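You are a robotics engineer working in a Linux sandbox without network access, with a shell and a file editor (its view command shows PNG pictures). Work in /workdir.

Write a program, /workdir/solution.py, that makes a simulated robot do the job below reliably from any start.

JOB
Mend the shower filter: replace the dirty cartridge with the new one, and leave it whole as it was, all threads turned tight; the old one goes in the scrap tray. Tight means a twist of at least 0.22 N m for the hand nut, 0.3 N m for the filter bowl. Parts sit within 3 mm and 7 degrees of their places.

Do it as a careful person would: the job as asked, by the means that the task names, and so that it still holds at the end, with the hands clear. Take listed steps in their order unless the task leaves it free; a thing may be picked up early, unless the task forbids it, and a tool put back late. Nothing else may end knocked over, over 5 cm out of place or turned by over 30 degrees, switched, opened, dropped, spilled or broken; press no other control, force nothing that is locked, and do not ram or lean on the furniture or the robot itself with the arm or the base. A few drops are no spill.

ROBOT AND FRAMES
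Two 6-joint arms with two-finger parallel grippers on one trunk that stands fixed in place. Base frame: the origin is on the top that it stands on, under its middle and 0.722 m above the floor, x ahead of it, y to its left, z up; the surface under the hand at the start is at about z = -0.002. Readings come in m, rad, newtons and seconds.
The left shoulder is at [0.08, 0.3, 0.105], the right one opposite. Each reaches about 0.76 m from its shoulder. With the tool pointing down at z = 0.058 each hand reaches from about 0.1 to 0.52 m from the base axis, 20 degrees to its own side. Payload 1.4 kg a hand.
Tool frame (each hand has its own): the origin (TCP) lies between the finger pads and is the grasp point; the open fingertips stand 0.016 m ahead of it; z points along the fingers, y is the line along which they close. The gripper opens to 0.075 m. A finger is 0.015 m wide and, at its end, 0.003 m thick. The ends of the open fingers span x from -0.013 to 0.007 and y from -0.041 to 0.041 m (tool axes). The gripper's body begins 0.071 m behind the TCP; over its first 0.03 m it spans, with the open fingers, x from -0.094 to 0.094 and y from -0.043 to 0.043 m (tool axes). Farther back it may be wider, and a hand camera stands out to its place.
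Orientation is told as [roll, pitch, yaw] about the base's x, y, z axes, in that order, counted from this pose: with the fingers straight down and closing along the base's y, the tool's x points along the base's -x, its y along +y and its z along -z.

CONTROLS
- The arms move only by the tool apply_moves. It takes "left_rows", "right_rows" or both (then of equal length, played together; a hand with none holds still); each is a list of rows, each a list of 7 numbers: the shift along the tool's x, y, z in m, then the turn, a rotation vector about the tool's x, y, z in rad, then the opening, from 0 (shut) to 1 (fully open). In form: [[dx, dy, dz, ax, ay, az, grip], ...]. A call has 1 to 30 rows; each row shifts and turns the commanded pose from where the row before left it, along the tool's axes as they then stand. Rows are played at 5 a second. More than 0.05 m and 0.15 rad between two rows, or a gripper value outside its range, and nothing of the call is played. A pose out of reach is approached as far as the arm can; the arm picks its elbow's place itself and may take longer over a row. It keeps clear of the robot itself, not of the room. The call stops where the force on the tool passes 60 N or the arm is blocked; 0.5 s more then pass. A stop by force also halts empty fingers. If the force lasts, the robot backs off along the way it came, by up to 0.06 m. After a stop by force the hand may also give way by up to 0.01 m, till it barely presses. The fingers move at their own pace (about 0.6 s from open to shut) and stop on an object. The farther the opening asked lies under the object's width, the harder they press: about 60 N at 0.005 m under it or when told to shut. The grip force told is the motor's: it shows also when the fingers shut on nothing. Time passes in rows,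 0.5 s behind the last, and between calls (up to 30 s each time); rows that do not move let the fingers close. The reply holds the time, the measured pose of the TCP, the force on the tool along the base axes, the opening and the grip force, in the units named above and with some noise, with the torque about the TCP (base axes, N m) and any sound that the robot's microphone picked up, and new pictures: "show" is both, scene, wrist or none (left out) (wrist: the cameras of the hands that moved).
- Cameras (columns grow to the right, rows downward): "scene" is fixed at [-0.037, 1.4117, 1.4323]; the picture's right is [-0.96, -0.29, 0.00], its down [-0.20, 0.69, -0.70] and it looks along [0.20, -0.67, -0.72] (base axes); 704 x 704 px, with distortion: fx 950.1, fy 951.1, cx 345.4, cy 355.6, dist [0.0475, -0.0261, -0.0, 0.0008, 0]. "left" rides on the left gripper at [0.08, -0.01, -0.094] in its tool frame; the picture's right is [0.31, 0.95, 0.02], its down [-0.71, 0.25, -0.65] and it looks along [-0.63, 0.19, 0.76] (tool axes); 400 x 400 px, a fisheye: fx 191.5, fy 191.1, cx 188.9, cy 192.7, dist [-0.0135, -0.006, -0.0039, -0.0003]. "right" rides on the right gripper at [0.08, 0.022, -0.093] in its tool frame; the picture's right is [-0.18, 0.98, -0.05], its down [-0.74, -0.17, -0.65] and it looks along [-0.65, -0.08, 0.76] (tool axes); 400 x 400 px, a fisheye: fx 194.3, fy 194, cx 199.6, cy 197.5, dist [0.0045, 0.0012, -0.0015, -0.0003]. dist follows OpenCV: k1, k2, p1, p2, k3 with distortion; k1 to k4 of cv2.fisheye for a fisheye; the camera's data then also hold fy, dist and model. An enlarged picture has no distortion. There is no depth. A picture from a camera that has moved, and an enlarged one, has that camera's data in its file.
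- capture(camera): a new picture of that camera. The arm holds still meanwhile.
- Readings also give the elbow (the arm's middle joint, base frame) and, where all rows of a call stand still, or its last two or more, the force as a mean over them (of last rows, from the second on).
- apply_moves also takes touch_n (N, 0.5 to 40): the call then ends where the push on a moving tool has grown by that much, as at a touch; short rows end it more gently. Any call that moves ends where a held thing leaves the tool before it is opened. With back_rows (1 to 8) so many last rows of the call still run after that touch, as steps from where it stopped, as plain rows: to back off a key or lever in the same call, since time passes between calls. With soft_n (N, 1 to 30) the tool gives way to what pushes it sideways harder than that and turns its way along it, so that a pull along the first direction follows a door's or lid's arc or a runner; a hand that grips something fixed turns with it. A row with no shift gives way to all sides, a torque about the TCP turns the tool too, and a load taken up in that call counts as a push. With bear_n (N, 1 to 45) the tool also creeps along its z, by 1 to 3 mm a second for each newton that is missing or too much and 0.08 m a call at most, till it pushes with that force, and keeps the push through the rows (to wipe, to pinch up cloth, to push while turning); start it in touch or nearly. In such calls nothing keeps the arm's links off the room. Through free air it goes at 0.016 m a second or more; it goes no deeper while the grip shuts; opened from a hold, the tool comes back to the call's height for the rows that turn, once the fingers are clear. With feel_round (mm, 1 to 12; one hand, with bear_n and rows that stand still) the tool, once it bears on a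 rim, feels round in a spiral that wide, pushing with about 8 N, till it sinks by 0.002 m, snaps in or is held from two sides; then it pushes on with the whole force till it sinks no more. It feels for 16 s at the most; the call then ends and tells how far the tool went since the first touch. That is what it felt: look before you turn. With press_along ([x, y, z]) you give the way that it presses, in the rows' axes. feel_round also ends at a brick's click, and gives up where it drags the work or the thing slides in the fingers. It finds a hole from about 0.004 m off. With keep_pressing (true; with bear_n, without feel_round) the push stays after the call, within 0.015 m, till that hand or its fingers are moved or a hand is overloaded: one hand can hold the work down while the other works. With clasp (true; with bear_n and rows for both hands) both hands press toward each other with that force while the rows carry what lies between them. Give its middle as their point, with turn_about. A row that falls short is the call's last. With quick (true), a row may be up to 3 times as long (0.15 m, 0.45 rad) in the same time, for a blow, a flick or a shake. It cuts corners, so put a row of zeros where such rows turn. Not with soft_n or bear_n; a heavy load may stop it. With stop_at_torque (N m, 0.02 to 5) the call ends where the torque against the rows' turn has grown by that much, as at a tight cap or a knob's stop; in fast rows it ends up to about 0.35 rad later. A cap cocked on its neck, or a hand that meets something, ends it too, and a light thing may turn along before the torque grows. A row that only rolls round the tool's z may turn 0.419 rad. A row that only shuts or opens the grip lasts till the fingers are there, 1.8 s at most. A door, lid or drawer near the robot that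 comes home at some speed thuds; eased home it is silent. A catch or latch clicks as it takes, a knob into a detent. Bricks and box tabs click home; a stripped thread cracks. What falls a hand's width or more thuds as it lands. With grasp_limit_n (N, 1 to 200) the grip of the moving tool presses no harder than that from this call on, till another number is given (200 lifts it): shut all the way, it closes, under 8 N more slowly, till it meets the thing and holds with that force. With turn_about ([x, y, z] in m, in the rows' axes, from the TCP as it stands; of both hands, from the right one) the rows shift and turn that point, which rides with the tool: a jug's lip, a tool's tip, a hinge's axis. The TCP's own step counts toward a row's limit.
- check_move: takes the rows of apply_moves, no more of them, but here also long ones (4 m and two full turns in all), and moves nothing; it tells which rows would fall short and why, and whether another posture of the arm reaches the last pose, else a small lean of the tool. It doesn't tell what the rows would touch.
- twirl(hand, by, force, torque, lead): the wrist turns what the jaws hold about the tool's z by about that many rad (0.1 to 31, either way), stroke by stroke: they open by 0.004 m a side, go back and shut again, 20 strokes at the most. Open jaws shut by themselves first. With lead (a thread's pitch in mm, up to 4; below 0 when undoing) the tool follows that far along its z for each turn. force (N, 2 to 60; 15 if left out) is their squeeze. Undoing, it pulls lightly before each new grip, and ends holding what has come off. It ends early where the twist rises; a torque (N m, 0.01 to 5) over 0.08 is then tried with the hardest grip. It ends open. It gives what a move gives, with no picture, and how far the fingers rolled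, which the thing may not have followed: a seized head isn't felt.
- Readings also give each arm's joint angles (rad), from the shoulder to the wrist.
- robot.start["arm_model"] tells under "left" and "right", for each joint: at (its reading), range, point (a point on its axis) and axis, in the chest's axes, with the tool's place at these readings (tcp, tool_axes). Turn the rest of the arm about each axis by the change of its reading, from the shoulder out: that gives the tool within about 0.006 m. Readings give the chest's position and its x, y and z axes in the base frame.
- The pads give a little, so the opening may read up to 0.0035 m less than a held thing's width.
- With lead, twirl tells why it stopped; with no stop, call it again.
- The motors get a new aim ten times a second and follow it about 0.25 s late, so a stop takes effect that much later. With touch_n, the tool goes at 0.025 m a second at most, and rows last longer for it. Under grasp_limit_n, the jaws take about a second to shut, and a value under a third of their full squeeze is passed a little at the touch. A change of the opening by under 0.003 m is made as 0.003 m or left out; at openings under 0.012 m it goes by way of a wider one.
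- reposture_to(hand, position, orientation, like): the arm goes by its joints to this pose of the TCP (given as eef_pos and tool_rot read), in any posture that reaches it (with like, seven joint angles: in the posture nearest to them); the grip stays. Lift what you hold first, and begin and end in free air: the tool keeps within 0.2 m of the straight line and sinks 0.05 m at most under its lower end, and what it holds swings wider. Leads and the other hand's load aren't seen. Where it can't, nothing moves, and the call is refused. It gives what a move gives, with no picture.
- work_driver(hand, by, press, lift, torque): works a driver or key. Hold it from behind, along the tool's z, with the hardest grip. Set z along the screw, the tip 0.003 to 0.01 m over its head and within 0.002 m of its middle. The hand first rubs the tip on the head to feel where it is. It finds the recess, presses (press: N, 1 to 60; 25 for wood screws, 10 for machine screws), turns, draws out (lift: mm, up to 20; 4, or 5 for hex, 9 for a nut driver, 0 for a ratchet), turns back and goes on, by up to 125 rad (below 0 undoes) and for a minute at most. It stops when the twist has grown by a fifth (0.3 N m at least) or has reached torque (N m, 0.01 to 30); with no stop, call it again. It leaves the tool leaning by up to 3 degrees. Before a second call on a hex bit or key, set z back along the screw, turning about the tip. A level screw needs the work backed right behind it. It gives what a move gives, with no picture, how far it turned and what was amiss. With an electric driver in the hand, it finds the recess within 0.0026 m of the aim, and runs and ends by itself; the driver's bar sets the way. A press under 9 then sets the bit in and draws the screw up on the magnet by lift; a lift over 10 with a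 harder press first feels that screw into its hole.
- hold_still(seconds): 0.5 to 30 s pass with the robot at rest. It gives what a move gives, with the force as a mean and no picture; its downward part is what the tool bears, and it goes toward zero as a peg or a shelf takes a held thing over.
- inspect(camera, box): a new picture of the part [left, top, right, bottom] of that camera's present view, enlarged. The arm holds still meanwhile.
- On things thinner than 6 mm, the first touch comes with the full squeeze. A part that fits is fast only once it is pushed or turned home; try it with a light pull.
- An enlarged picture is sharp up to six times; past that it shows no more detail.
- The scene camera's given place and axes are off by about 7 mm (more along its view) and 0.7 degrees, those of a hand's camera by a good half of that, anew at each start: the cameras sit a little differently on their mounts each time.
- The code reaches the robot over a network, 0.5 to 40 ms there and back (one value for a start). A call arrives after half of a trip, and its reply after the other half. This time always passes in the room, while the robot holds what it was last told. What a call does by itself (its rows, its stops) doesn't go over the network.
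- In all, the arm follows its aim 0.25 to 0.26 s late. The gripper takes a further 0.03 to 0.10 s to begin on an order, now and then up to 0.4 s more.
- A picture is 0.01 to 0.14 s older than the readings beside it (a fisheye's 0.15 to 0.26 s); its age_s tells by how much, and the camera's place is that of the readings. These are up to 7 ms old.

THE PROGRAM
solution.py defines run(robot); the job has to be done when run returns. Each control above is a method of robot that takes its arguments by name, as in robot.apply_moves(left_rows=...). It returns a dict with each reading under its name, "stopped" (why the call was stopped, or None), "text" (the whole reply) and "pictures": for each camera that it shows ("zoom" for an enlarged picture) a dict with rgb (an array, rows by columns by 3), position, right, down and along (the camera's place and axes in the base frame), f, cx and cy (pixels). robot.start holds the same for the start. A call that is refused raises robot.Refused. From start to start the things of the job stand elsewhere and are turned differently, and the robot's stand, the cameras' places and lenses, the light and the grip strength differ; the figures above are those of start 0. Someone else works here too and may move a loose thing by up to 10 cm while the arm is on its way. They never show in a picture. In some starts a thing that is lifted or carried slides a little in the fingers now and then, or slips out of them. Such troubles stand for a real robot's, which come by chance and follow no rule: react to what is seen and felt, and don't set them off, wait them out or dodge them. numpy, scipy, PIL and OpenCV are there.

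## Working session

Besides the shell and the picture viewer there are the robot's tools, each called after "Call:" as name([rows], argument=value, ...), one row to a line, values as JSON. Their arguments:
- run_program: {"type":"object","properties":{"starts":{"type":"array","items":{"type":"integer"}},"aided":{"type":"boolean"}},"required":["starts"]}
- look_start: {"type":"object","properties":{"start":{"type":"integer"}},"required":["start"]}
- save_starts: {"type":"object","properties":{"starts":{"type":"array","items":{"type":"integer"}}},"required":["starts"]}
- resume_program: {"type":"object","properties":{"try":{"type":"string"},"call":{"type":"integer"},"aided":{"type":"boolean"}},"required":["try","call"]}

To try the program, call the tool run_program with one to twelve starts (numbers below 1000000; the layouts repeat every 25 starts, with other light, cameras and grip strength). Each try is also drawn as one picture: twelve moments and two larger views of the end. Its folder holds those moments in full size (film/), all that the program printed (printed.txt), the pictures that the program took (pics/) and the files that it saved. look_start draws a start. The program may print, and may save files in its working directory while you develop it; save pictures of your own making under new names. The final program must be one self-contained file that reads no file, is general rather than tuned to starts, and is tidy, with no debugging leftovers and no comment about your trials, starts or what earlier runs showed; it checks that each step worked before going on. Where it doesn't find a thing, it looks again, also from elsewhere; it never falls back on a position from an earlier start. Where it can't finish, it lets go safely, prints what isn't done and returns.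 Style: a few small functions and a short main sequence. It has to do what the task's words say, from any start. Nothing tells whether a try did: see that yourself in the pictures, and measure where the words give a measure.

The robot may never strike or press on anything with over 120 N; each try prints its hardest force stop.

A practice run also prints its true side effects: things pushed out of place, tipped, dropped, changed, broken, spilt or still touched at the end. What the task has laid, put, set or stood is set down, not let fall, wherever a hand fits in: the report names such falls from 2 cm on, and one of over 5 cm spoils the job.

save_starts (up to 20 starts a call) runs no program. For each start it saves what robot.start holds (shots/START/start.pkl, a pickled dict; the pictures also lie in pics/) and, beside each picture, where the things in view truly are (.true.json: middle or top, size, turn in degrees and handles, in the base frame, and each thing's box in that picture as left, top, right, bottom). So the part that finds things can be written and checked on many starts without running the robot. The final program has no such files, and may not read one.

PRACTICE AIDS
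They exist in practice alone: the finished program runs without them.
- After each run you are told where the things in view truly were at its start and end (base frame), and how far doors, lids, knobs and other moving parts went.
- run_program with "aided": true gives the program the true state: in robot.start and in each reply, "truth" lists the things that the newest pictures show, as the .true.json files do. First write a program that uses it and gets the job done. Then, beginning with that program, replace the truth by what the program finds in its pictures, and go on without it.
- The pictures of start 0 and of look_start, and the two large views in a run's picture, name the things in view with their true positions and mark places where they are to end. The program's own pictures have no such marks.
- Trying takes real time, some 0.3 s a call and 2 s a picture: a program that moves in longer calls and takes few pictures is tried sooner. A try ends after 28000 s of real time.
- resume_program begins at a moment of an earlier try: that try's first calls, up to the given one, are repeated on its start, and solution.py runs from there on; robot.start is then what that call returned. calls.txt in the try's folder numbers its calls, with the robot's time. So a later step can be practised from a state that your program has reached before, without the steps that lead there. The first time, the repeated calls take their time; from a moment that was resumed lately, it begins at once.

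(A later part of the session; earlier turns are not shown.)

View /workdir/dev/m1.png

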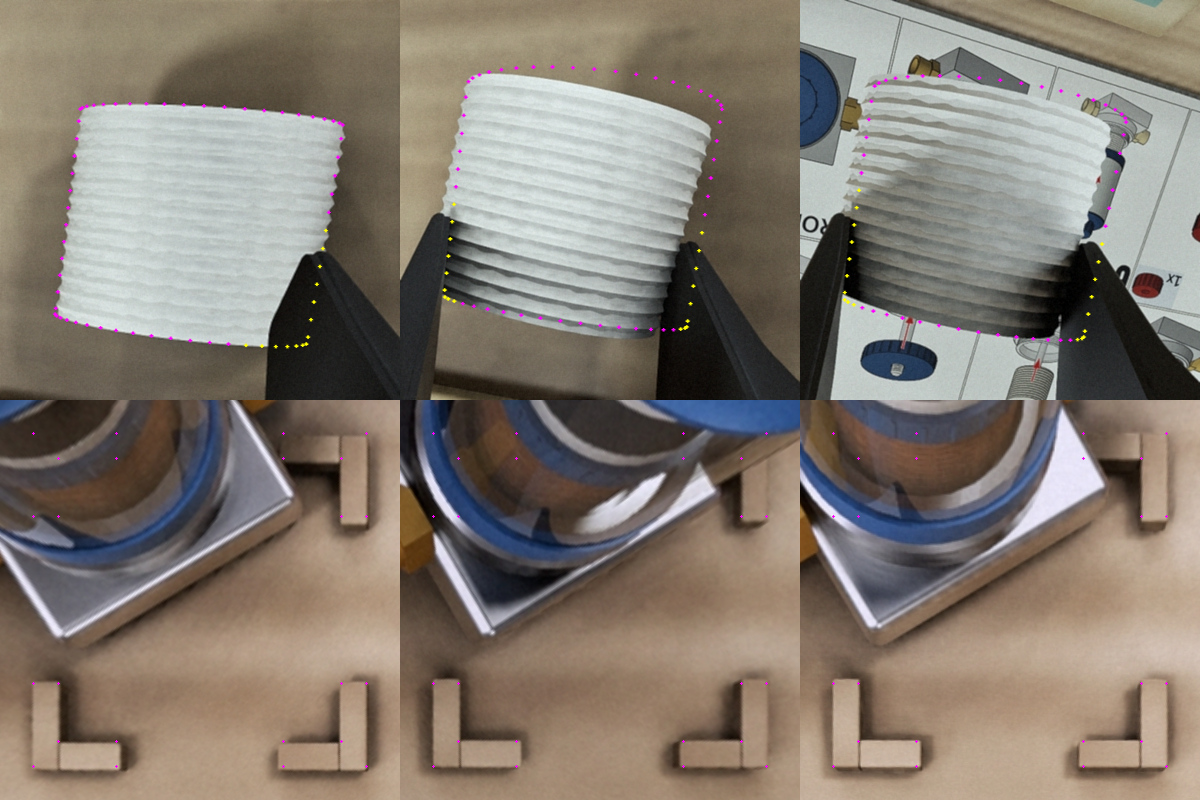

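```bash
cd /workdir/dev; cat src/a_base.py src/b_view.py src/c_arm.py
```

```text
"""Replace the dirty cartridge of the shower filter.

The arms first calibrate themselves from their hand cameras. The parts are then found by
fitting their outlines to pictures, taken off the rod, and put back round the new cartridge.
Lengths are in metres, angles in radians, and poses are 4 x 4 matrices in the base frame.
"""
import contextlib
import itertools
from dataclasses import dataclass, replace

import cv2
import numpy as np
from numpy.linalg import inv, norm
from scipy.ndimage import gaussian_filter, label, maximum_filter
from scipy.spatial.transform import Rotation

UP = np.array([0.0, 0.0, 1.0])
FINGERS_DOWN = np.diag([-1.0, 1.0, -1.0])
PINCH = np.array([-0.001, 0.0, 0.011])  # where the pads hold a part, in the tool's frame


class Failed(Exception):
    """A step could not be done."""


# ---------------------------------------------------------------- geometry

def turn(vector):
    return cv2.Rodrigues(np.asarray(vector, float))[0]


def frame(position=(0, 0, 0), axes=np.eye(3)):
    pose = np.eye(4)
    pose[:3, :3], pose[:3, 3] = axes, position
    return pose


def moved(pose, shift=(0, 0, 0), spin=(0, 0, 0)):
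    """The pose shifted, and turned about its own origin, along the base axes."""
    return frame(pose[:3, 3] + shift, turn(spin) @ pose[:3, :3])


def gap(start, end):
    """The shift and spin, as six numbers, that take one pose to another."""
    spin = cv2.Rodrigues(end[:3, :3] @ start[:3, :3].T)[0].ravel()
    return np.r_[end[:3, 3] - start[:3, 3], spin]


def apply(pose, points):
    return np.asarray(points) @ pose[:3, :3].T + pose[:3, 3]


def unit(vectors):
    return vectors / (norm(vectors, axis=-1, keepdims=True) + 1e-12)


def squared_up(columns):
    return Rotation.from_matrix(np.transpose(columns)).as_matrix()


def bearing(vector):
    return np.arctan2(vector[1], vector[0])


def heading(angle):
    return np.array([np.cos(angle), np.sin(angle), 0.0])


def apart(first, second):
    """The distance between points as seen from above."""
    return norm((first - second)[..., :2], axis=-1)


def at_height(point, height):
    return np.r_[point[:2], height]


# ---------------------------------------------------------------- cameras

class View:
    """A picture with the lens and pose of the camera that took it."""

    def __init__(self, picture):
        self.rgb = picture["rgb"]
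        self.focal = np.array([picture["f"], picture.get("fy", picture["f"])])
        self.centre = np.array([picture["cx"], picture["cy"]]) - 0.5
        self.fisheye = picture.get("model") == "fisheye"
        self.bulge = np.r_[1.0, picture.get("dist", [])[:4 if self.fisheye else 2]][::-1]
        axes = squared_up([picture[name] for name in ("right", "down", "along")])
        self.pose = frame(picture["position"], axes)
        self.shades = cv2.GaussianBlur(self.rgb / np.float32(255), (0, 0), 0.6)
        self.slopes = np.gradient(self.shades, axis=(1, 0))
        self.tool = self.opening = None

    def pixels(self, points):
        local = apply(inv(self.pose), points)
        off_axis = norm(local[..., :2], axis=-1, keepdims=True) + 1e-12
        angle = np.minimum(np.arctan2(off_axis, local[..., 2:]), 1.5)
        radius = angle if self.fisheye else np.tan(np.minimum(angle, 1.1))
        radius = radius * np.polyval(self.bulge, radius ** 2)
        return self.centre + self.focal * local[..., :2] * radius / off_axis

    def rays(self, pixels):
        """Unit directions in the camera's own axes."""
        flat = (np.asarray(pixels) - self.centre) / self.focal
        radius = seen = norm(flat, axis=-1, keepdims=True)
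        for _ in range(6):
            radius = seen / np.polyval(self.bulge, radius ** 2)
        angle = radius if self.fisheye else np.arctan(radius)
        return np.concatenate([unit(flat) * np.sin(angle), np.cos(angle)], axis=-1)

    def shows(self, pixels):
        side = len(self.rgb)
        inside = (np.abs(pixels - (side - 1) / 2) < side / 2 - 2).all(axis=-1)
        return inside & (norm(pixels - self.centre, axis=-1) < side / 2) if self.fisheye else inside

    def hides(self, points):
        """Which of the points lie behind the hand's own fingers."""
        if self.tool is None:
            return np.zeros(len(points), bool)
        eye, points = apply(inv(self.tool), self.pose[:3, 3]), apply(inv(self.tool), points)
        depth = np.minimum(np.arange(0.07, 0.16, 0.004)[:, None], norm(points - eye, axis=1))
        x, y, z = (eye + unit(points - eye) * depth[..., None]).T
        back, beside = 0.018 - z, np.abs(y) - self.opening / 2
        inside = (back > 0) & (x < 0.009) & (x > -0.008 - 0.7 * back)
        return (inside & (beside > -0.002) & (beside < 0.007 + 0.45 * back)).any(axis=1)

    def box(self, points, margin):
        """The square of the picture that shows the points with a margin round them."""
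        side, pixels = len(self.rgb), self.pixels(points)
        margin *= self.focal[0] / norm(points.mean(axis=0) - self.pose[:3, 3])
        half = np.clip(np.ptp(pixels, axis=0).max() / 2 + margin, side / 14, side / 3.5)
        middle = np.clip((pixels.min(axis=0) + pixels.max(axis=0)) / 2, half, side - half)
        return [int(edge) for edge in (*(middle - half), *(middle + half))]


# ---------------------------------------------------------------- arms

class Arm:
    """One arm, moved in true poses: the errors of its readings and its friction are made up for."""

    LONGEST_ROW = (0.049, 0.149)
    TRAIL = np.array([4, 8, 9, 7, 5, 5]) * 1e-3     # how far a moving joint trails its command
    STIFFNESS = np.array([80, 80, 80, 10, 10, 10])  # N m for each radian between command and joint
    PLAY = np.array([3, 0, 0, 0, 1.3, 0.6]) * 1e-3  # half the free play that gravity leaves
    # The errors: 6 joint zeros, 6 sags per metre of lever, the camera's shift and spin, the base's shift.
    USUAL_ERRORS = np.r_[[0] * 6, 0, 14, 10, 8, 60, 0, [0] * 9] * 1e-3
    ERROR_SIZES = np.r_[15, 15, 15, 50, 50, 50, 0, 5, 5, 8, 15, 0, [0.4] * 3, [5] * 3, [10] * 3] * 1e-3

    def __init__(self, robot, side):
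        self.robot, self.side = robot, side
        model, chest = robot.start["arm_model"][side], np.array(robot.start["chest position"])
        real = np.ptp(model["range"], axis=1) > 0
        self.zero, self.limits = np.array(model["at"])[real], np.array(model["range"])[real].T
        self.axes = unit(np.array(model["axis"])[real])
        self.pivots = np.array(model["point"])[real] + chest
        self.zero_pose = frame(model["tcp"] + chest, squared_up(model["tool_axes"]))
        self.base = self.pivots[0] * [1, 1, 0]
        self.errors, self.slack, self.motors = self.USUAL_ERRORS, np.zeros(6), self.zero
        self.grip, self.views, self.held, self.grasp = 1.0, [], None, None
        self.note(robot.start)
        self.command, self.aim, self.lead = self.read_pose, self.pose, np.zeros(6)
        self.lens = View(robot.start["pictures"][side])
        self.mount = inv(self.read_pose) @ self.lens.pose

    def chain(self, joints):
        """The tool's pose at these joint angles, and its Jacobian."""
        link, axes, pivots = np.eye(4), [], []
        for axis, pivot, angle in zip(self.axes, self.pivots, joints - self.zero):
            axes.append(link[:3, :3] @ axis)
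            pivots.append(apply(link, pivot))
            spin = turn(axis * angle)
            link = link @ frame(pivot - spin @ pivot, spin)
        tool = link @ self.zero_pose
        return tool, np.c_[np.cross(axes, tool[:3, 3] - pivots), axes].T

    def joints_for(self, pose, guess=None):
        joints = self.motors if guess is None else guess
        for _ in range(40):
            tool, jacobian = self.chain(joints)
            miss = gap(tool, pose)
            if norm(miss) < 2e-5:
                break
            step = np.linalg.solve(jacobian.T @ jacobian + 1e-5 * np.eye(6), jacobian.T @ miss)
            joints = np.clip(joints + step / max(1, 3 * np.abs(step).max()), *self.limits)
        return joints

    def misreading(self, motors):
        """How far the joints stand from their readings, play apart."""
        return self.errors[:6] - self.errors[6:12] * self.chain(motors)[1][2]

    def true_pose(self, motors, slack=0.0):
        return frame(self.errors[18:]) @ self.chain(motors + self.misreading(motors) - slack)[0]

    def camera_mount(self):
        return frame(self.errors[12:15], turn(self.errors[15:18])) @ self.mount

    def note(self, reply, way=()):
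        """Take in a reply; way holds the motor angles that were aimed at on the way there."""
        self.reply = reply
        axes = Rotation.from_euler("xyz", self.reading("tool_rot")).as_matrix() @ FINGERS_DOWN
        self.read_pose = frame(self.reading("eef_pos"), axes)
        now = self.joints_for(self.read_pose, way[-1] if len(way) else None)
        last_run = now - self.motors
        for motors in way:
            last_run = np.where(np.abs(now - motors) > 0.03, now - motors, last_run)
        self.motors, self.slack = now, np.clip(self.slack + last_run, -self.PLAY, self.PLAY)
        self.pose = self.true_pose(self.motors, self.slack)
        if self.held:
            self.held.pose = self.pose @ self.grasp

    def reading(self, name):
        return np.array(self.reply[f"{self.side}_{name}"])

    def motors_for(self, pose, guess=None):
        joints = self.joints_for(moved(pose, -self.errors[18:]), guess)
        return joints - self.misreading(joints - self.errors[:6])

    def reaches(self, pose):
        motors = self.motors_for(pose, self.zero)
        spare = min((motors - self.limits[0]).min(), (self.limits[1] - motors).min())
        return spare > 0.03 and norm(gap(self.true_pose(motors), pose)) < 1e-3

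    def stance(self, point, lean, swing=0.0):
        """A pose with level jaws at the point, the fingers leaning away from the arm, then swung about z."""
        facing = bearing(point - self.base) + swing
        return frame(point, turn(UP * facing) @ turn([0, -lean, 0]) @ FINGERS_DOWN) @ frame(-PINCH)

    @property
    def swing(self):
        outward = turn(UP * bearing(apply(self.aim, PINCH) - self.base))
        return bearing(np.cross(self.aim[:3, 1], UP) @ outward)

    def raised(self, pose, rise):
        """The pose raised, and leaning outward as little as the wrist needs there."""
        across = heading(bearing(pose[:3, 3] - self.base) - np.pi / 2)
        for lean in np.arange(0, 1.3, 0.1):
            if self.reaches(moved(pose, UP * rise, across * lean)):
                return moved(pose, UP * rise, across * lean)
        raise Failed(f"the {self.side} arm does not reach there")

    def arc(self, start, end):
        """Poses from start to end, as the joints would go by themselves."""
        first, last = self.motors_for(start, self.zero), self.motors_for(end, self.zero)
        count = int(max(np.abs(last - first).max() / 0.09, norm(gap(start, end)[:3]) / 0.025)) + 2
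        return [self.true_pose(motors) for motors in np.linspace(first, last, count)]

    def play(self, commands, way=(), **options):
        """Send commanded poses as rows, rounded as the robot rounds them; tells if a torque ended it."""
        for first in range(0, len(commands), 30):
            rows = []
            for command in commands[first:first + 30]:
                step = gap(self.command, command).reshape(2, 3) @ self.command[:3, :3]
                shift, spin = (step / max(1, *(norm(step, axis=1) / self.LONGEST_ROW))).round(4)
                self.command = self.command @ frame(shift, turn(spin))
                rows.append([*shift.tolist(), *spin.tolist(), self.grip])
            self.note(self.robot.apply_moves(**{f"{self.side}_rows": rows}, **options), way[first:first + 30])
            stopped = self.reply["stopped"]
            if stopped:
                self.command, self.aim, self.lead = self.read_pose, self.pose, np.zeros(6)
                if "torque" in stopped:
                    return True
                raise Failed(f"the {self.side} arm was {stopped}")
        return False

    def anchor(self):
        """In free air, give the robot the commanded pose outright, so that both count from there."""
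        angles = Rotation.from_matrix(self.command[:3, :3] @ FINGERS_DOWN).as_euler("xyz")
        with contextlib.suppress(self.robot.Refused):
            self.note(self.robot.reposture_to(hand=self.side, position=self.command[:3, 3].tolist(),
                                              orientation=angles.tolist(), like=self.reading("joint angles").tolist()))

    def command_for(self, motors, press=0.0):
        """Each joint's command leads by what the joint trails, and by what it yields to press and load."""
        load = self.held.weight if self.held else 0.0
        return self.chain(motors + self.lead + (load - press) * self.chain(motors)[1][2] / self.STIFFNESS)[0]

    def move(self, *poses, speed=0.15, press=0.0, rest=0, **options):
        """Go through the poses in straight lines, pressing down with so many newtons."""
        way, commands, most = [self.motors_for(self.aim)], [], self.TRAIL + self.PLAY
        for pose in poses:
            shift, spin = gap(self.aim, pose).reshape(2, 3)
            count = int(max(norm(shift) * 5 / speed, norm(spin) / 0.11)) + 1
            for share in np.arange(1, count + 1) / count:
                way.append(self.motors_for(moved(self.aim, share * shift, share * spin), way[-1]))
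                self.lead = np.clip(self.lead + 4 * (way[-1] - way[-2]),
                                    np.minimum(-most, 0.8 * self.lead), np.maximum(most, 0.8 * self.lead))
                commands.append(self.command_for(way[-1], press))
            self.aim = pose
        return self.play(commands + commands[-1:] * rest, way[1:], **options)

    def settle(self, within=0.001, point=PINCH, tries=5):
        """In free air, correct the command till a point of the tool is where it is aimed."""
        wanted = self.motors_for(self.aim)
        for _ in range(tries):
            if norm((apply(self.aim, point) - apply(self.pose, point)) * [1, 1, 0.6]) < within:
                return True
            short = wanted + self.slack - self.motors
            ahead = np.sign(short)
            least = np.where(np.abs(short) > 0.0015, 0.5 * self.TRAIL + self.PLAY, -np.inf)
            self.lead = ahead * np.clip(ahead * self.lead + 0.6 * np.abs(short), least, 5 * self.TRAIL)
            self.play([self.command_for(wanted)])
        return False

    def jaws(self, width, force=200):
        """Open or shut the fingers; tells the opening that they come to."""
        self.grip = float(min(width / 0.075, 1))
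        self.play([self.command], grasp_limit_n=force)
        return self.reading("gripper_width")

    def look(self, at=None, margin=0.008):
        """The hand camera's whole view, or an enlargement of one thing."""
        camera = self.pose @ self.camera_mount()
        if at is None:
            view = View(self.robot.capture(camera=self.side)["pictures"][self.side])
        else:
            self.lens.pose = camera
            box = self.lens.box(at.outline(camera[:3, 3])[0], margin)
            view = View(self.robot.inspect(camera=self.side, box=box)["pictures"]["zoom"])
        view.pose, view.motors, view.slack = camera, self.motors, self.slack
        view.tool, view.opening = self.pose, self.reading("gripper_width")
        return view
```

```bash
cd /workdir/dev; cat src/e_fit.py src/f_calib.py src/g_bench.py
```

```text
# ---------------------------------------------------------------- fitting outlines

@dataclass(eq=False)
class Thing:
    """A thing made of drums (radius, bottom, top) and of chains of straight edges."""
    name: str
    drums: tuple = ()
    bore: float = 0.0
    colour: tuple = ()
    chains: tuple = ()
    level: float = 0.0    # the height of its place above the filter's seat
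    pinch: float = 0.009  # how far below its top it is held
    weight: float = 0.2   # N
    pitch: float = 0.0    # of its thread
    twist: float = 0.0    # the reading in N m, friction included, at which it is surely tight
    pose: np.ndarray = None
    scale: float = 1.0

    @property
    def height(self):
        return self.scale * self.drums[-1][2] if self.drums else 0.0

    @property
    def radius(self):
        return self.scale * (max(self.drums)[0] if self.drums else np.abs(self.chains).max())

    @property
    def width(self):
        """Its thickness where it is held."""
        return 2 * self.scale * self.drums[-1][0]

    @property
    def tilt(self):
        """The spin that takes upright to its axis."""
        return unit(np.cross(UP, self.pose[:3, 2])) * np.arccos(np.clip(self.pose[2, 2], -1, 1))

    def at(self, share, beyond=0.0):
        """The point of its axis at this share of its height, and so far beyond."""
        return apply(self.pose, UP * (self.height * share + beyond))

    def placed(self, middle, axes=np.eye(3)):
        """A copy of it with its middle there."""
        return replace(self, pose=frame(middle, axes) @ frame(-UP * self.height / 2))

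    def outline(self, eye):
        """Points and tangents of the edges that are seen from eye."""
        eye = apply(inv(self.pose), eye) / self.scale
        points, tangents = [], []
        for chain in map(np.array, self.chains):
            for start, end in zip(chain, chain[1:]):
                count = min(int(norm(end - start) / 0.002) + 2, 25)
                points += list(np.linspace(start, end, count + 2)[1:-1])
                tangents += [unit(end - start)] * count
        out = np.array([heading(angle) for angle in np.arange(0, 2 * np.pi, 0.14)])
        if self.bore:
            for level in (0, self.drums[-1][2]):
                points += list(self.bore * out[::2] + UP * level)
                tangents += list(np.cross(UP, out[::2]))
        for radius, bottom, top in self.drums:
            near = out @ eye > radius
            for level, seen in ((bottom, near | (eye[2] < bottom)), (top, near | (eye[2] > top))):
                points += list(radius * out[seen] + UP * level)
                tangents += list(np.cross(UP, out[seen]))
            aside = np.arccos(min(radius / norm(eye[:2]), 1))
            for side, level in itertools.product((-aside, aside), np.arange(bottom + 0.002, top, 0.003)):
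                points.append(radius * heading(bearing(eye) + side) + UP * level)
                tangents.append(UP)
        points, tangents = np.array(points), np.array(tangents)
        sight = points + unit(eye - points) * np.arange(0.001, 0.08, 0.002)[:, None, None]
        hidden = np.zeros(len(points), bool)
        for radius, bottom, top in self.drums:
            between = (sight[..., 2] > bottom) & (sight[..., 2] < top)
            hidden |= (between & (norm(sight[..., :2], axis=-1) < radius - 2e-4)).any(axis=0)
        return apply(self.pose, points[~hidden] * self.scale), tangents[~hidden] @ self.pose[:3, :3].T


def sample(image, pixels):
    return cv2.remap(image, pixels.astype(np.float32), None, cv2.INTER_LINEAR, borderMode=cv2.BORDER_REPLICATE)


def nearby_edges(thing, view, reach):
    """For each point of the outline: how far across it the picture's best edges lie, how clear
    they are, how it moves across with the thing's shift, spin and scale, and a pixel's size."""
    eye = view.pose[:3, 3]
    points, tangents = thing.outline(eye)
    across = unit(np.cross(points - eye, tangents))
    grain = np.maximum(norm(points - eye, axis=1) / view.focal[0], 2e-4)
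    offsets = np.linspace(-1, 1, 81) * np.maximum(reach, 3 * grain)[:, None]
    line = points[:, None] + offsets[..., None] * across[:, None]
    pixels = view.pixels(line)
    along = unit(view.pixels(line + 1e-4 * tangents[:, None]) - pixels)
    right, down = (sample(slope, pixels) for slope in view.slopes)
    crossing = norm(right * along[..., 1:] - down * along[..., :1], axis=-1)
    askew = norm(right * along[..., :1] + down * along[..., 1:], axis=-1)
    before, here, after = crossing[:, :-2], crossing[:, 1:-1], crossing[:, 2:]
    clear = (crossing ** 2 / (crossing ** 2 + 6 * askew ** 2 + 0.016 ** 2))[:, 1:-1]
    clear *= (here > before) & (here >= after)
    places = offsets[:, 1:-1] + offsets[:, 41:42] * (after - before) / (4 * here - 2 * before - 2 * after + 1e-9)
    best = np.arange(len(points))[:, None], np.argsort(-clear, axis=1)[:, :4]
    lever = points - thing.at(0.5)
    slopes = np.c_[across, np.cross(lever, across), (lever * across).sum(axis=1)]
    seen = view.shows(pixels[:, 40]) & ~view.hides(points)
    return places[best][seen], clear[best][seen], slopes[seen], grain[seen]


def fit(thing, views, shift=0.003, spin=(0.03, 0.03, 0), growth=0.0):
    """Move the thing's outline onto the edges in the views; tells the share of it that is found.

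    shift, spin and growth tell how unsure its pose and its scale are beforehand."""
    doubt = np.r_[np.ones(3) * shift, spin, growth]
    middle, scale = frame(thing.at(0.5), thing.pose[:3, :3]), thing.scale
    chance, change = np.random.default_rng(0), np.zeros(7)
    for reach, count in ((2.5 * np.max(shift) + 0.002, 60), (0.003, 1), (0.002, 1)):
        found = [nearby_edges(thing, view, reach) for view in views]
        places, clear, slopes, grain = (np.concatenate(column) for column in zip(*found))
        slopes, points = slopes * doubt, np.arange(len(grain))
        steps = chance.normal(size=(count, 7)) * np.linspace(0, 1.3, count)[:, None]
        for width in np.geomspace(reach / 4, 0.0004, 12):
            allowed = np.maximum(width, 0.8 * grain)
            misses = (places - (steps @ slopes.T)[..., None]) / allowed[:, None]
            agrees = clear / (1 + misses ** 2)
            edge = agrees.argmax(axis=2)
            weights = agrees.max(axis=2) ** 2 / (3 * allowed) ** 2
            weighted = slopes.T * weights[:, None]
            pull = weighted @ places[points, edge][..., None] - change[:, None]
            steps = np.linalg.solve(weighted @ slopes + np.eye(7), pull)[..., 0]
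        support = agrees.max(axis=2).sum(axis=1)
        change += steps[(support - ((change + steps) ** 2).sum(axis=1)).argmax()]
        thing.scale = scale * (1 + change[6] * growth)
        thing.pose = moved(middle, *(change * doubt)[:6].reshape(2, 3)) @ frame(-UP * thing.height / 2)
    return support.max() / (len(grain) + 10)


# ---------------------------------------------------------------- self-calibration

# The edges of an open finger that stand against the background, in the tool's frame, in mm.
FINGER = [[(6.2, 37.5, 12.6), (6.2, 39.75, 12.6), (6.2, 44.5, -13.8), (7, 60.05, -53)],
          [(-10.9, 37.5, 8), (-48.4, 37.5, -45)]]


def find_mount(arm):
    """Correct the camera's place on the hand by where it sees the open fingers."""
    chains = [np.array(chain) * [1, side, 1] / 1000 for chain in FINGER for side in (1, -1)]
    fingers = Thing("fingers", pose=frame(), chains=chains)
    for view in arm.views:
        view.pose, view.tool = arm.mount, None
    fit(fingers, arm.views, shift=0.004, spin=(0.005, 0.005, 0.005))
    arm.mount = inv(fingers.pose) @ arm.mount


def shared_sights(views):
    """Features seen in two views, as the two views' numbers and the ray in each."""
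    sift = cv2.SIFT_create(contrastThreshold=0.02, enable_precise_upscale=True)
    found = [sift.detectAndCompute(cv2.cvtColor(v.rgb, cv2.COLOR_RGB2GRAY), None) for v in views]
    spots = [np.array([key.pt for key in keys]) for keys, _ in found]
    marks = [np.sqrt(mark / mark.sum(axis=1, keepdims=True)) for _, mark in found]
    sights = []
    for i, j in itertools.combinations(range(len(views)), 2):
        unlike = 1 - marks[i] @ marks[j].T
        best, second = np.partition(unlike, 1, axis=1)[:, :2].T
        here, there = spots[i], spots[j][unlike.argmin(axis=1)]
        good = (best < 0.45 * second) & (norm(here - there, axis=1) > 4)
        good &= views[i].shows(here) & views[j].shows(there)
        sights.append((np.full(good.sum(), i), np.full(good.sum(), j),
                       views[i].rays(here[good]), views[j].rays(there[good])))
    return [np.concatenate(column) for column in zip(*sights)]


def calibrate(arms):
    """Find the arms' errors that make the rays to each shared feature meet; tells if they do."""
    first, second, first_rays, second_rays = shared_sights([view for arm in arms for view in arm.views])

    def misses(scaled):
        for arm, share in zip(arms, np.split(scaled, len(arms))):
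            arm.errors = arm.USUAL_ERRORS + share * arm.ERROR_SIZES
            for view in arm.views:
                view.tool = arm.true_pose(view.motors, view.slack)
                view.pose = view.tool @ arm.camera_mount()
        poses = np.array([view.pose for arm in arms for view in arm.views])
        baseline = unit(poses[first, :3, 3] - poses[second, :3, 3])
        a = np.cross(baseline, np.einsum("nij,nj->ni", poses[first, :3, :3], first_rays))
        b = np.cross(baseline, np.einsum("nij,nj->ni", poses[second, :3, :3], second_rays))
        return (np.cross(a, b) * baseline).sum(axis=1) / norm(np.c_[a, b], axis=1)

    nudges = np.eye(len(arms) * len(Arm.ERROR_SIZES))
    scaled = np.zeros(len(nudges))
    for tolerance in np.r_[np.geomspace(0.05, 0.003, 8), [0.003] * 4]:
        miss = misses(scaled)
        slope = np.array([misses(scaled + 1e-3 * nudge) - miss for nudge in nudges]) * 1e3
        weighted = slope / (1 + (miss / tolerance) ** 2) ** 2 / 0.005 ** 2
        scaled -= np.linalg.solve(weighted @ slope.T + nudges, weighted @ miss + scaled)
    miss = misses(scaled)
    for arm in arms:
        arm.aim = arm.pose = arm.true_pose(arm.motors, arm.slack)
    return np.median(np.abs(miss)) < 0.004


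# Bearing toward the other arm, reach, height, lean, swing and roll of the views from above the work.
SURVEY = [(-0.35, 0.24, 0.22, 0.50, 0.0, 0), (-0.45, 0.25, 0.23, 0.70, 0.8, 0), (-0.10, 0.38, 0.33, 1.15, 0.4, 0),
          (0.00, 0.18, 0.21, 0.40, 0.0, 0), (0.10, 0.26, 0.23, 0.80, 0.9, 0), (0.30, 0.23, 0.29, 1.00, 0.0, 0),
          (0.40, 0.26, 0.23, 0.75, -0.8, 0), (0.55, 0.39, 0.31, 1.10, -0.3, 0), (0.60, 0.20, 0.21, 0.45, 0.4, 0),
          (0.80, 0.32, 0.22, 0.55, 0.1, 0), (0.85, 0.26, 0.23, 0.80, -0.9, 0), (0.90, 0.28, 0.22, 0.40, 0, -1.5),
          (0.40, 0.24, 0.22, 0.40, 0, -1.5), (-0.10, 0.24, 0.22, 0.40, 0, -1.5), (-0.60, 0.24, 0.22, 0.40, 0, -0.6),
          (-0.70, 0.24, 0.22, 0.40, 0, 1.5), (-0.10, 0.24, 0.22, 0.40, 0, 1.5), (0.45, 0.28, 0.22, 0.40, 0, 1.5)]


def survey(bench, arm):
    """Rise, and take pictures of the work from all round."""
    inward, views = -np.sign(arm.base[1]), []
    make_way(bench, arm)
    arm.move(arm.raised(arm.aim, max(0.23 - arm.aim[2, 3], 0)))
    arm.anchor()
    for toward, reach, height, lean, swing, roll in SURVEY:
        spot = arm.base + heading(inward * toward) * reach + UP * height
        pose = arm.stance(spot, lean, inward * swing) @ frame(axes=turn(-UP * inward * roll))
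        arm.move(*([pose] if views else arm.arc(arm.aim, pose)), rest=2)
        views.append(arm.look())
    return views


def wake(bench):
    """Calibrate the arms on their first pictures and on a survey each."""
    for arm in bench.arms:
        arm.views = [arm.look()]
    for _ in range(2):
        for arm in bench.arms:
            arm.views += survey(bench, arm)
            find_mount(arm)
        if calibrate(bench.arms):
            return
    raise Failed("the hand cameras' pictures do not agree with each other")


# ---------------------------------------------------------------- the bench

WOOD, BLUE = (205, 180, 150), (75, 115, 180)
CARTRIDGE = [(0.0215, 0, 0.036)]
BOWL = [(0.033, 0, 0.010), (0.0318, 0.0928, 0.094), (0.0166, 0.099, 0.1143)]
CRADLE_BLOCK = np.array([(23, 39), (39, 39), (39, 23), (46, 23), (46, 46), (23, 46), (23, 39)]) / 1000
MAT_TO_CRADLE = np.array([0, -0.195, 0])
ROD_END = [(0.0036, 0.072, 0.082), (0.0026, 0.082, 0.083)]
SEAT = 0.032    # the height of the cartridge's seat above the board
COLLAR = 0.009  # the height of the bowl's thread above that seat
REACH = 0.46    # how far from its base an arm works with the fingers down
# Points on the outside of an open hand, in the tool's frame.
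HAND = np.array([radius * heading(angle) - UP * 0.071 for radius in (0.05, 0.095) for angle in np.arange(0, 6.2, 0.39)]
                + [(x, side * y, z) for side in (1, -1) for x, y, z in
                   [(0, 0.02, 0.016), (0, 0.041, 0.016), (0, 0.047, -0.015), (0, 0.061, -0.05), (-0.05, 0.05, -0.045)]])


def rectangle(across, along, level=0.0):
    return [(x * across / 2, y * along / 2, level) for x, y in ((1, 1), (1, -1), (-1, -1), (-1, 1), (1, 1))]


class Bench:
    """The two arms and the things of the job, at their usual sizes till they have been seen."""

    def __init__(self, robot):
        self.arms = [Arm(robot, "right"), Arm(robot, "left")]
        self.worker = None
        self.bowl = Thing("filter bowl", BOWL, colour=BLUE, pinch=0.005, weight=1.8, pitch=0.002, twist=0.6)
        self.nut = Thing("hand nut", [(0.0131, 0, 0.011)], 0.0036, (190, 50, 35),
                         level=0.075, pinch=0.003, pitch=0.00125, twist=0.5)
        self.block = Thing("carbon block", [(0.0212, 0, 0.005), (0.0212, 0.005, 0.025), (0.0212, 0.025, 0.03)],
                           0.0045, (75, 75, 80), level=0.045)
        self.spacer = Thing("spacer disc", [(0.0235, 0, 0.009)], 0.0045, BLUE, level=0.036, pinch=0.0015)
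        self.dirty = Thing("dirty cartridge", CARTRIDGE, 0.0045, (165, 105, 50))
        self.new = Thing("new cartridge", CARTRIDGE, 0.0045, (235, 230, 228))
        self.head = Thing("filter head", [(0.0336, -0.016, 0), (0.028, 0, COLLAR), (0.0035, COLLAR, 0.072), *ROD_END])
        self.filter = Thing("filter", [(radius, low + SEAT, high + SEAT) for radius, low, high in BOWL], colour=BLUE,
                            chains=[rectangle(0.0728, 0.0728, 0.0155)], pinch=0.005, weight=4)
        self.cradle = Thing("cradle", chains=[[(*corner, 0.0065) for corner in CRADLE_BLOCK * sides]
                                              for sides in itertools.product((1, -1), repeat=2)])
        self.tray = Thing("scrap tray", [(0.06, 0, 0.022)], colour=(170, 60, 55))
        self.mat = Thing("mat", colour=(160, 185, 170), chains=[rectangle(0.183, 0.1935)])
        self.parts = [self.bowl, self.nut, self.block, self.spacer, self.dirty, self.new]

    @property
    def top(self):
        """The height of the board."""
        return self.mat.pose[2, 3]

    def off_board(self, points):
        """How far the points lie outside the board, or outside the arms' common ground till that is known."""
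        if self.mat.pose is None:
            return (np.abs(points[..., :2] - (0.3, 0)) - (0.1, 0.45)).max(axis=-1)
        local = apply(inv(self.mat.pose), points)[..., :2] / self.mat.scale
        return (np.abs(local - (0, -0.27)) - (0.113, 0.387)).max(axis=-1)

    def standing(self, but=None):
        """The things whose places are known."""
        things = (*self.parts, self.head, self.filter, self.tray)
        return [thing for thing in things if thing.pose is not None and thing is not but]

    def home(self, part):
        """The pose of the part's place in the filter."""
        return self.head.pose @ frame(UP * part.level * self.head.scale)

    def on_rod(self, part):
        return self.head.pose is not None and norm(apply(inv(self.head.pose), part.at(0.5))[:2]) < 0.008

    def clearance(self, points, things):
        """How far the points keep from the things, each taken as an upright drum."""
        least = 1.0
        for thing in things:
            middle, lying = thing.at(0.5), norm(thing.pose[:2, 2])
            beside = apart(points, middle) - thing.radius - lying * thing.height / 3
            above = points[:, 2] - max(thing.at(0)[2], thing.at(1)[2]) - lying * thing.radius
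            least = min(least, np.maximum(beside, above).min())
        return least

    def crowding(self, arm, pose):
        """By how much a hand at work lacks room beside other things, the table and its own arm."""
        points = apply(pose, HAND)
        others = [thing for thing in self.standing(arm.held) if apart(thing.at(0.8), apply(pose, PINCH)) > 0.025]
        room = (self.clearance(points, others), points[HAND[:, 2] < -0.06, 2].min() - self.top + 0.012,
                apart(points, arm.base).min() - 0.07)
        return sum(max(0.02 - each, 0) for each in room)

    def free_spot(self, part, arm):
        """A place on the board, on the mat if it may be, where this arm and the worker have room."""
        across, along = np.mgrid[-0.075:0.08:0.0075, -0.58:0.08:0.0075].reshape(2, -1)
        spots = apply(self.mat.pose, np.c_[across, along, 0 * along] * self.mat.scale)
        best = (0.05, 0.07) if part is self.bowl else (-0.06, -0.06)
        cost = 0.05 * np.hypot(across - best[0], along - best[1])
        for other in self.standing(part):
            room = 0.145 if self.bowl in (part, other) else {self.head: 0.13, self.tray: 0.12}.get(other, 0.08)
            cost += np.maximum(room - apart(spots, other.at(0.5)), 0)
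        for base in (arm.base, self.worker.base):
            cost += 3 * np.abs(apart(spots, base) - np.clip(apart(spots, base), 0.21, REACH - 0.02))
        return spots[cost.argmin()]
```

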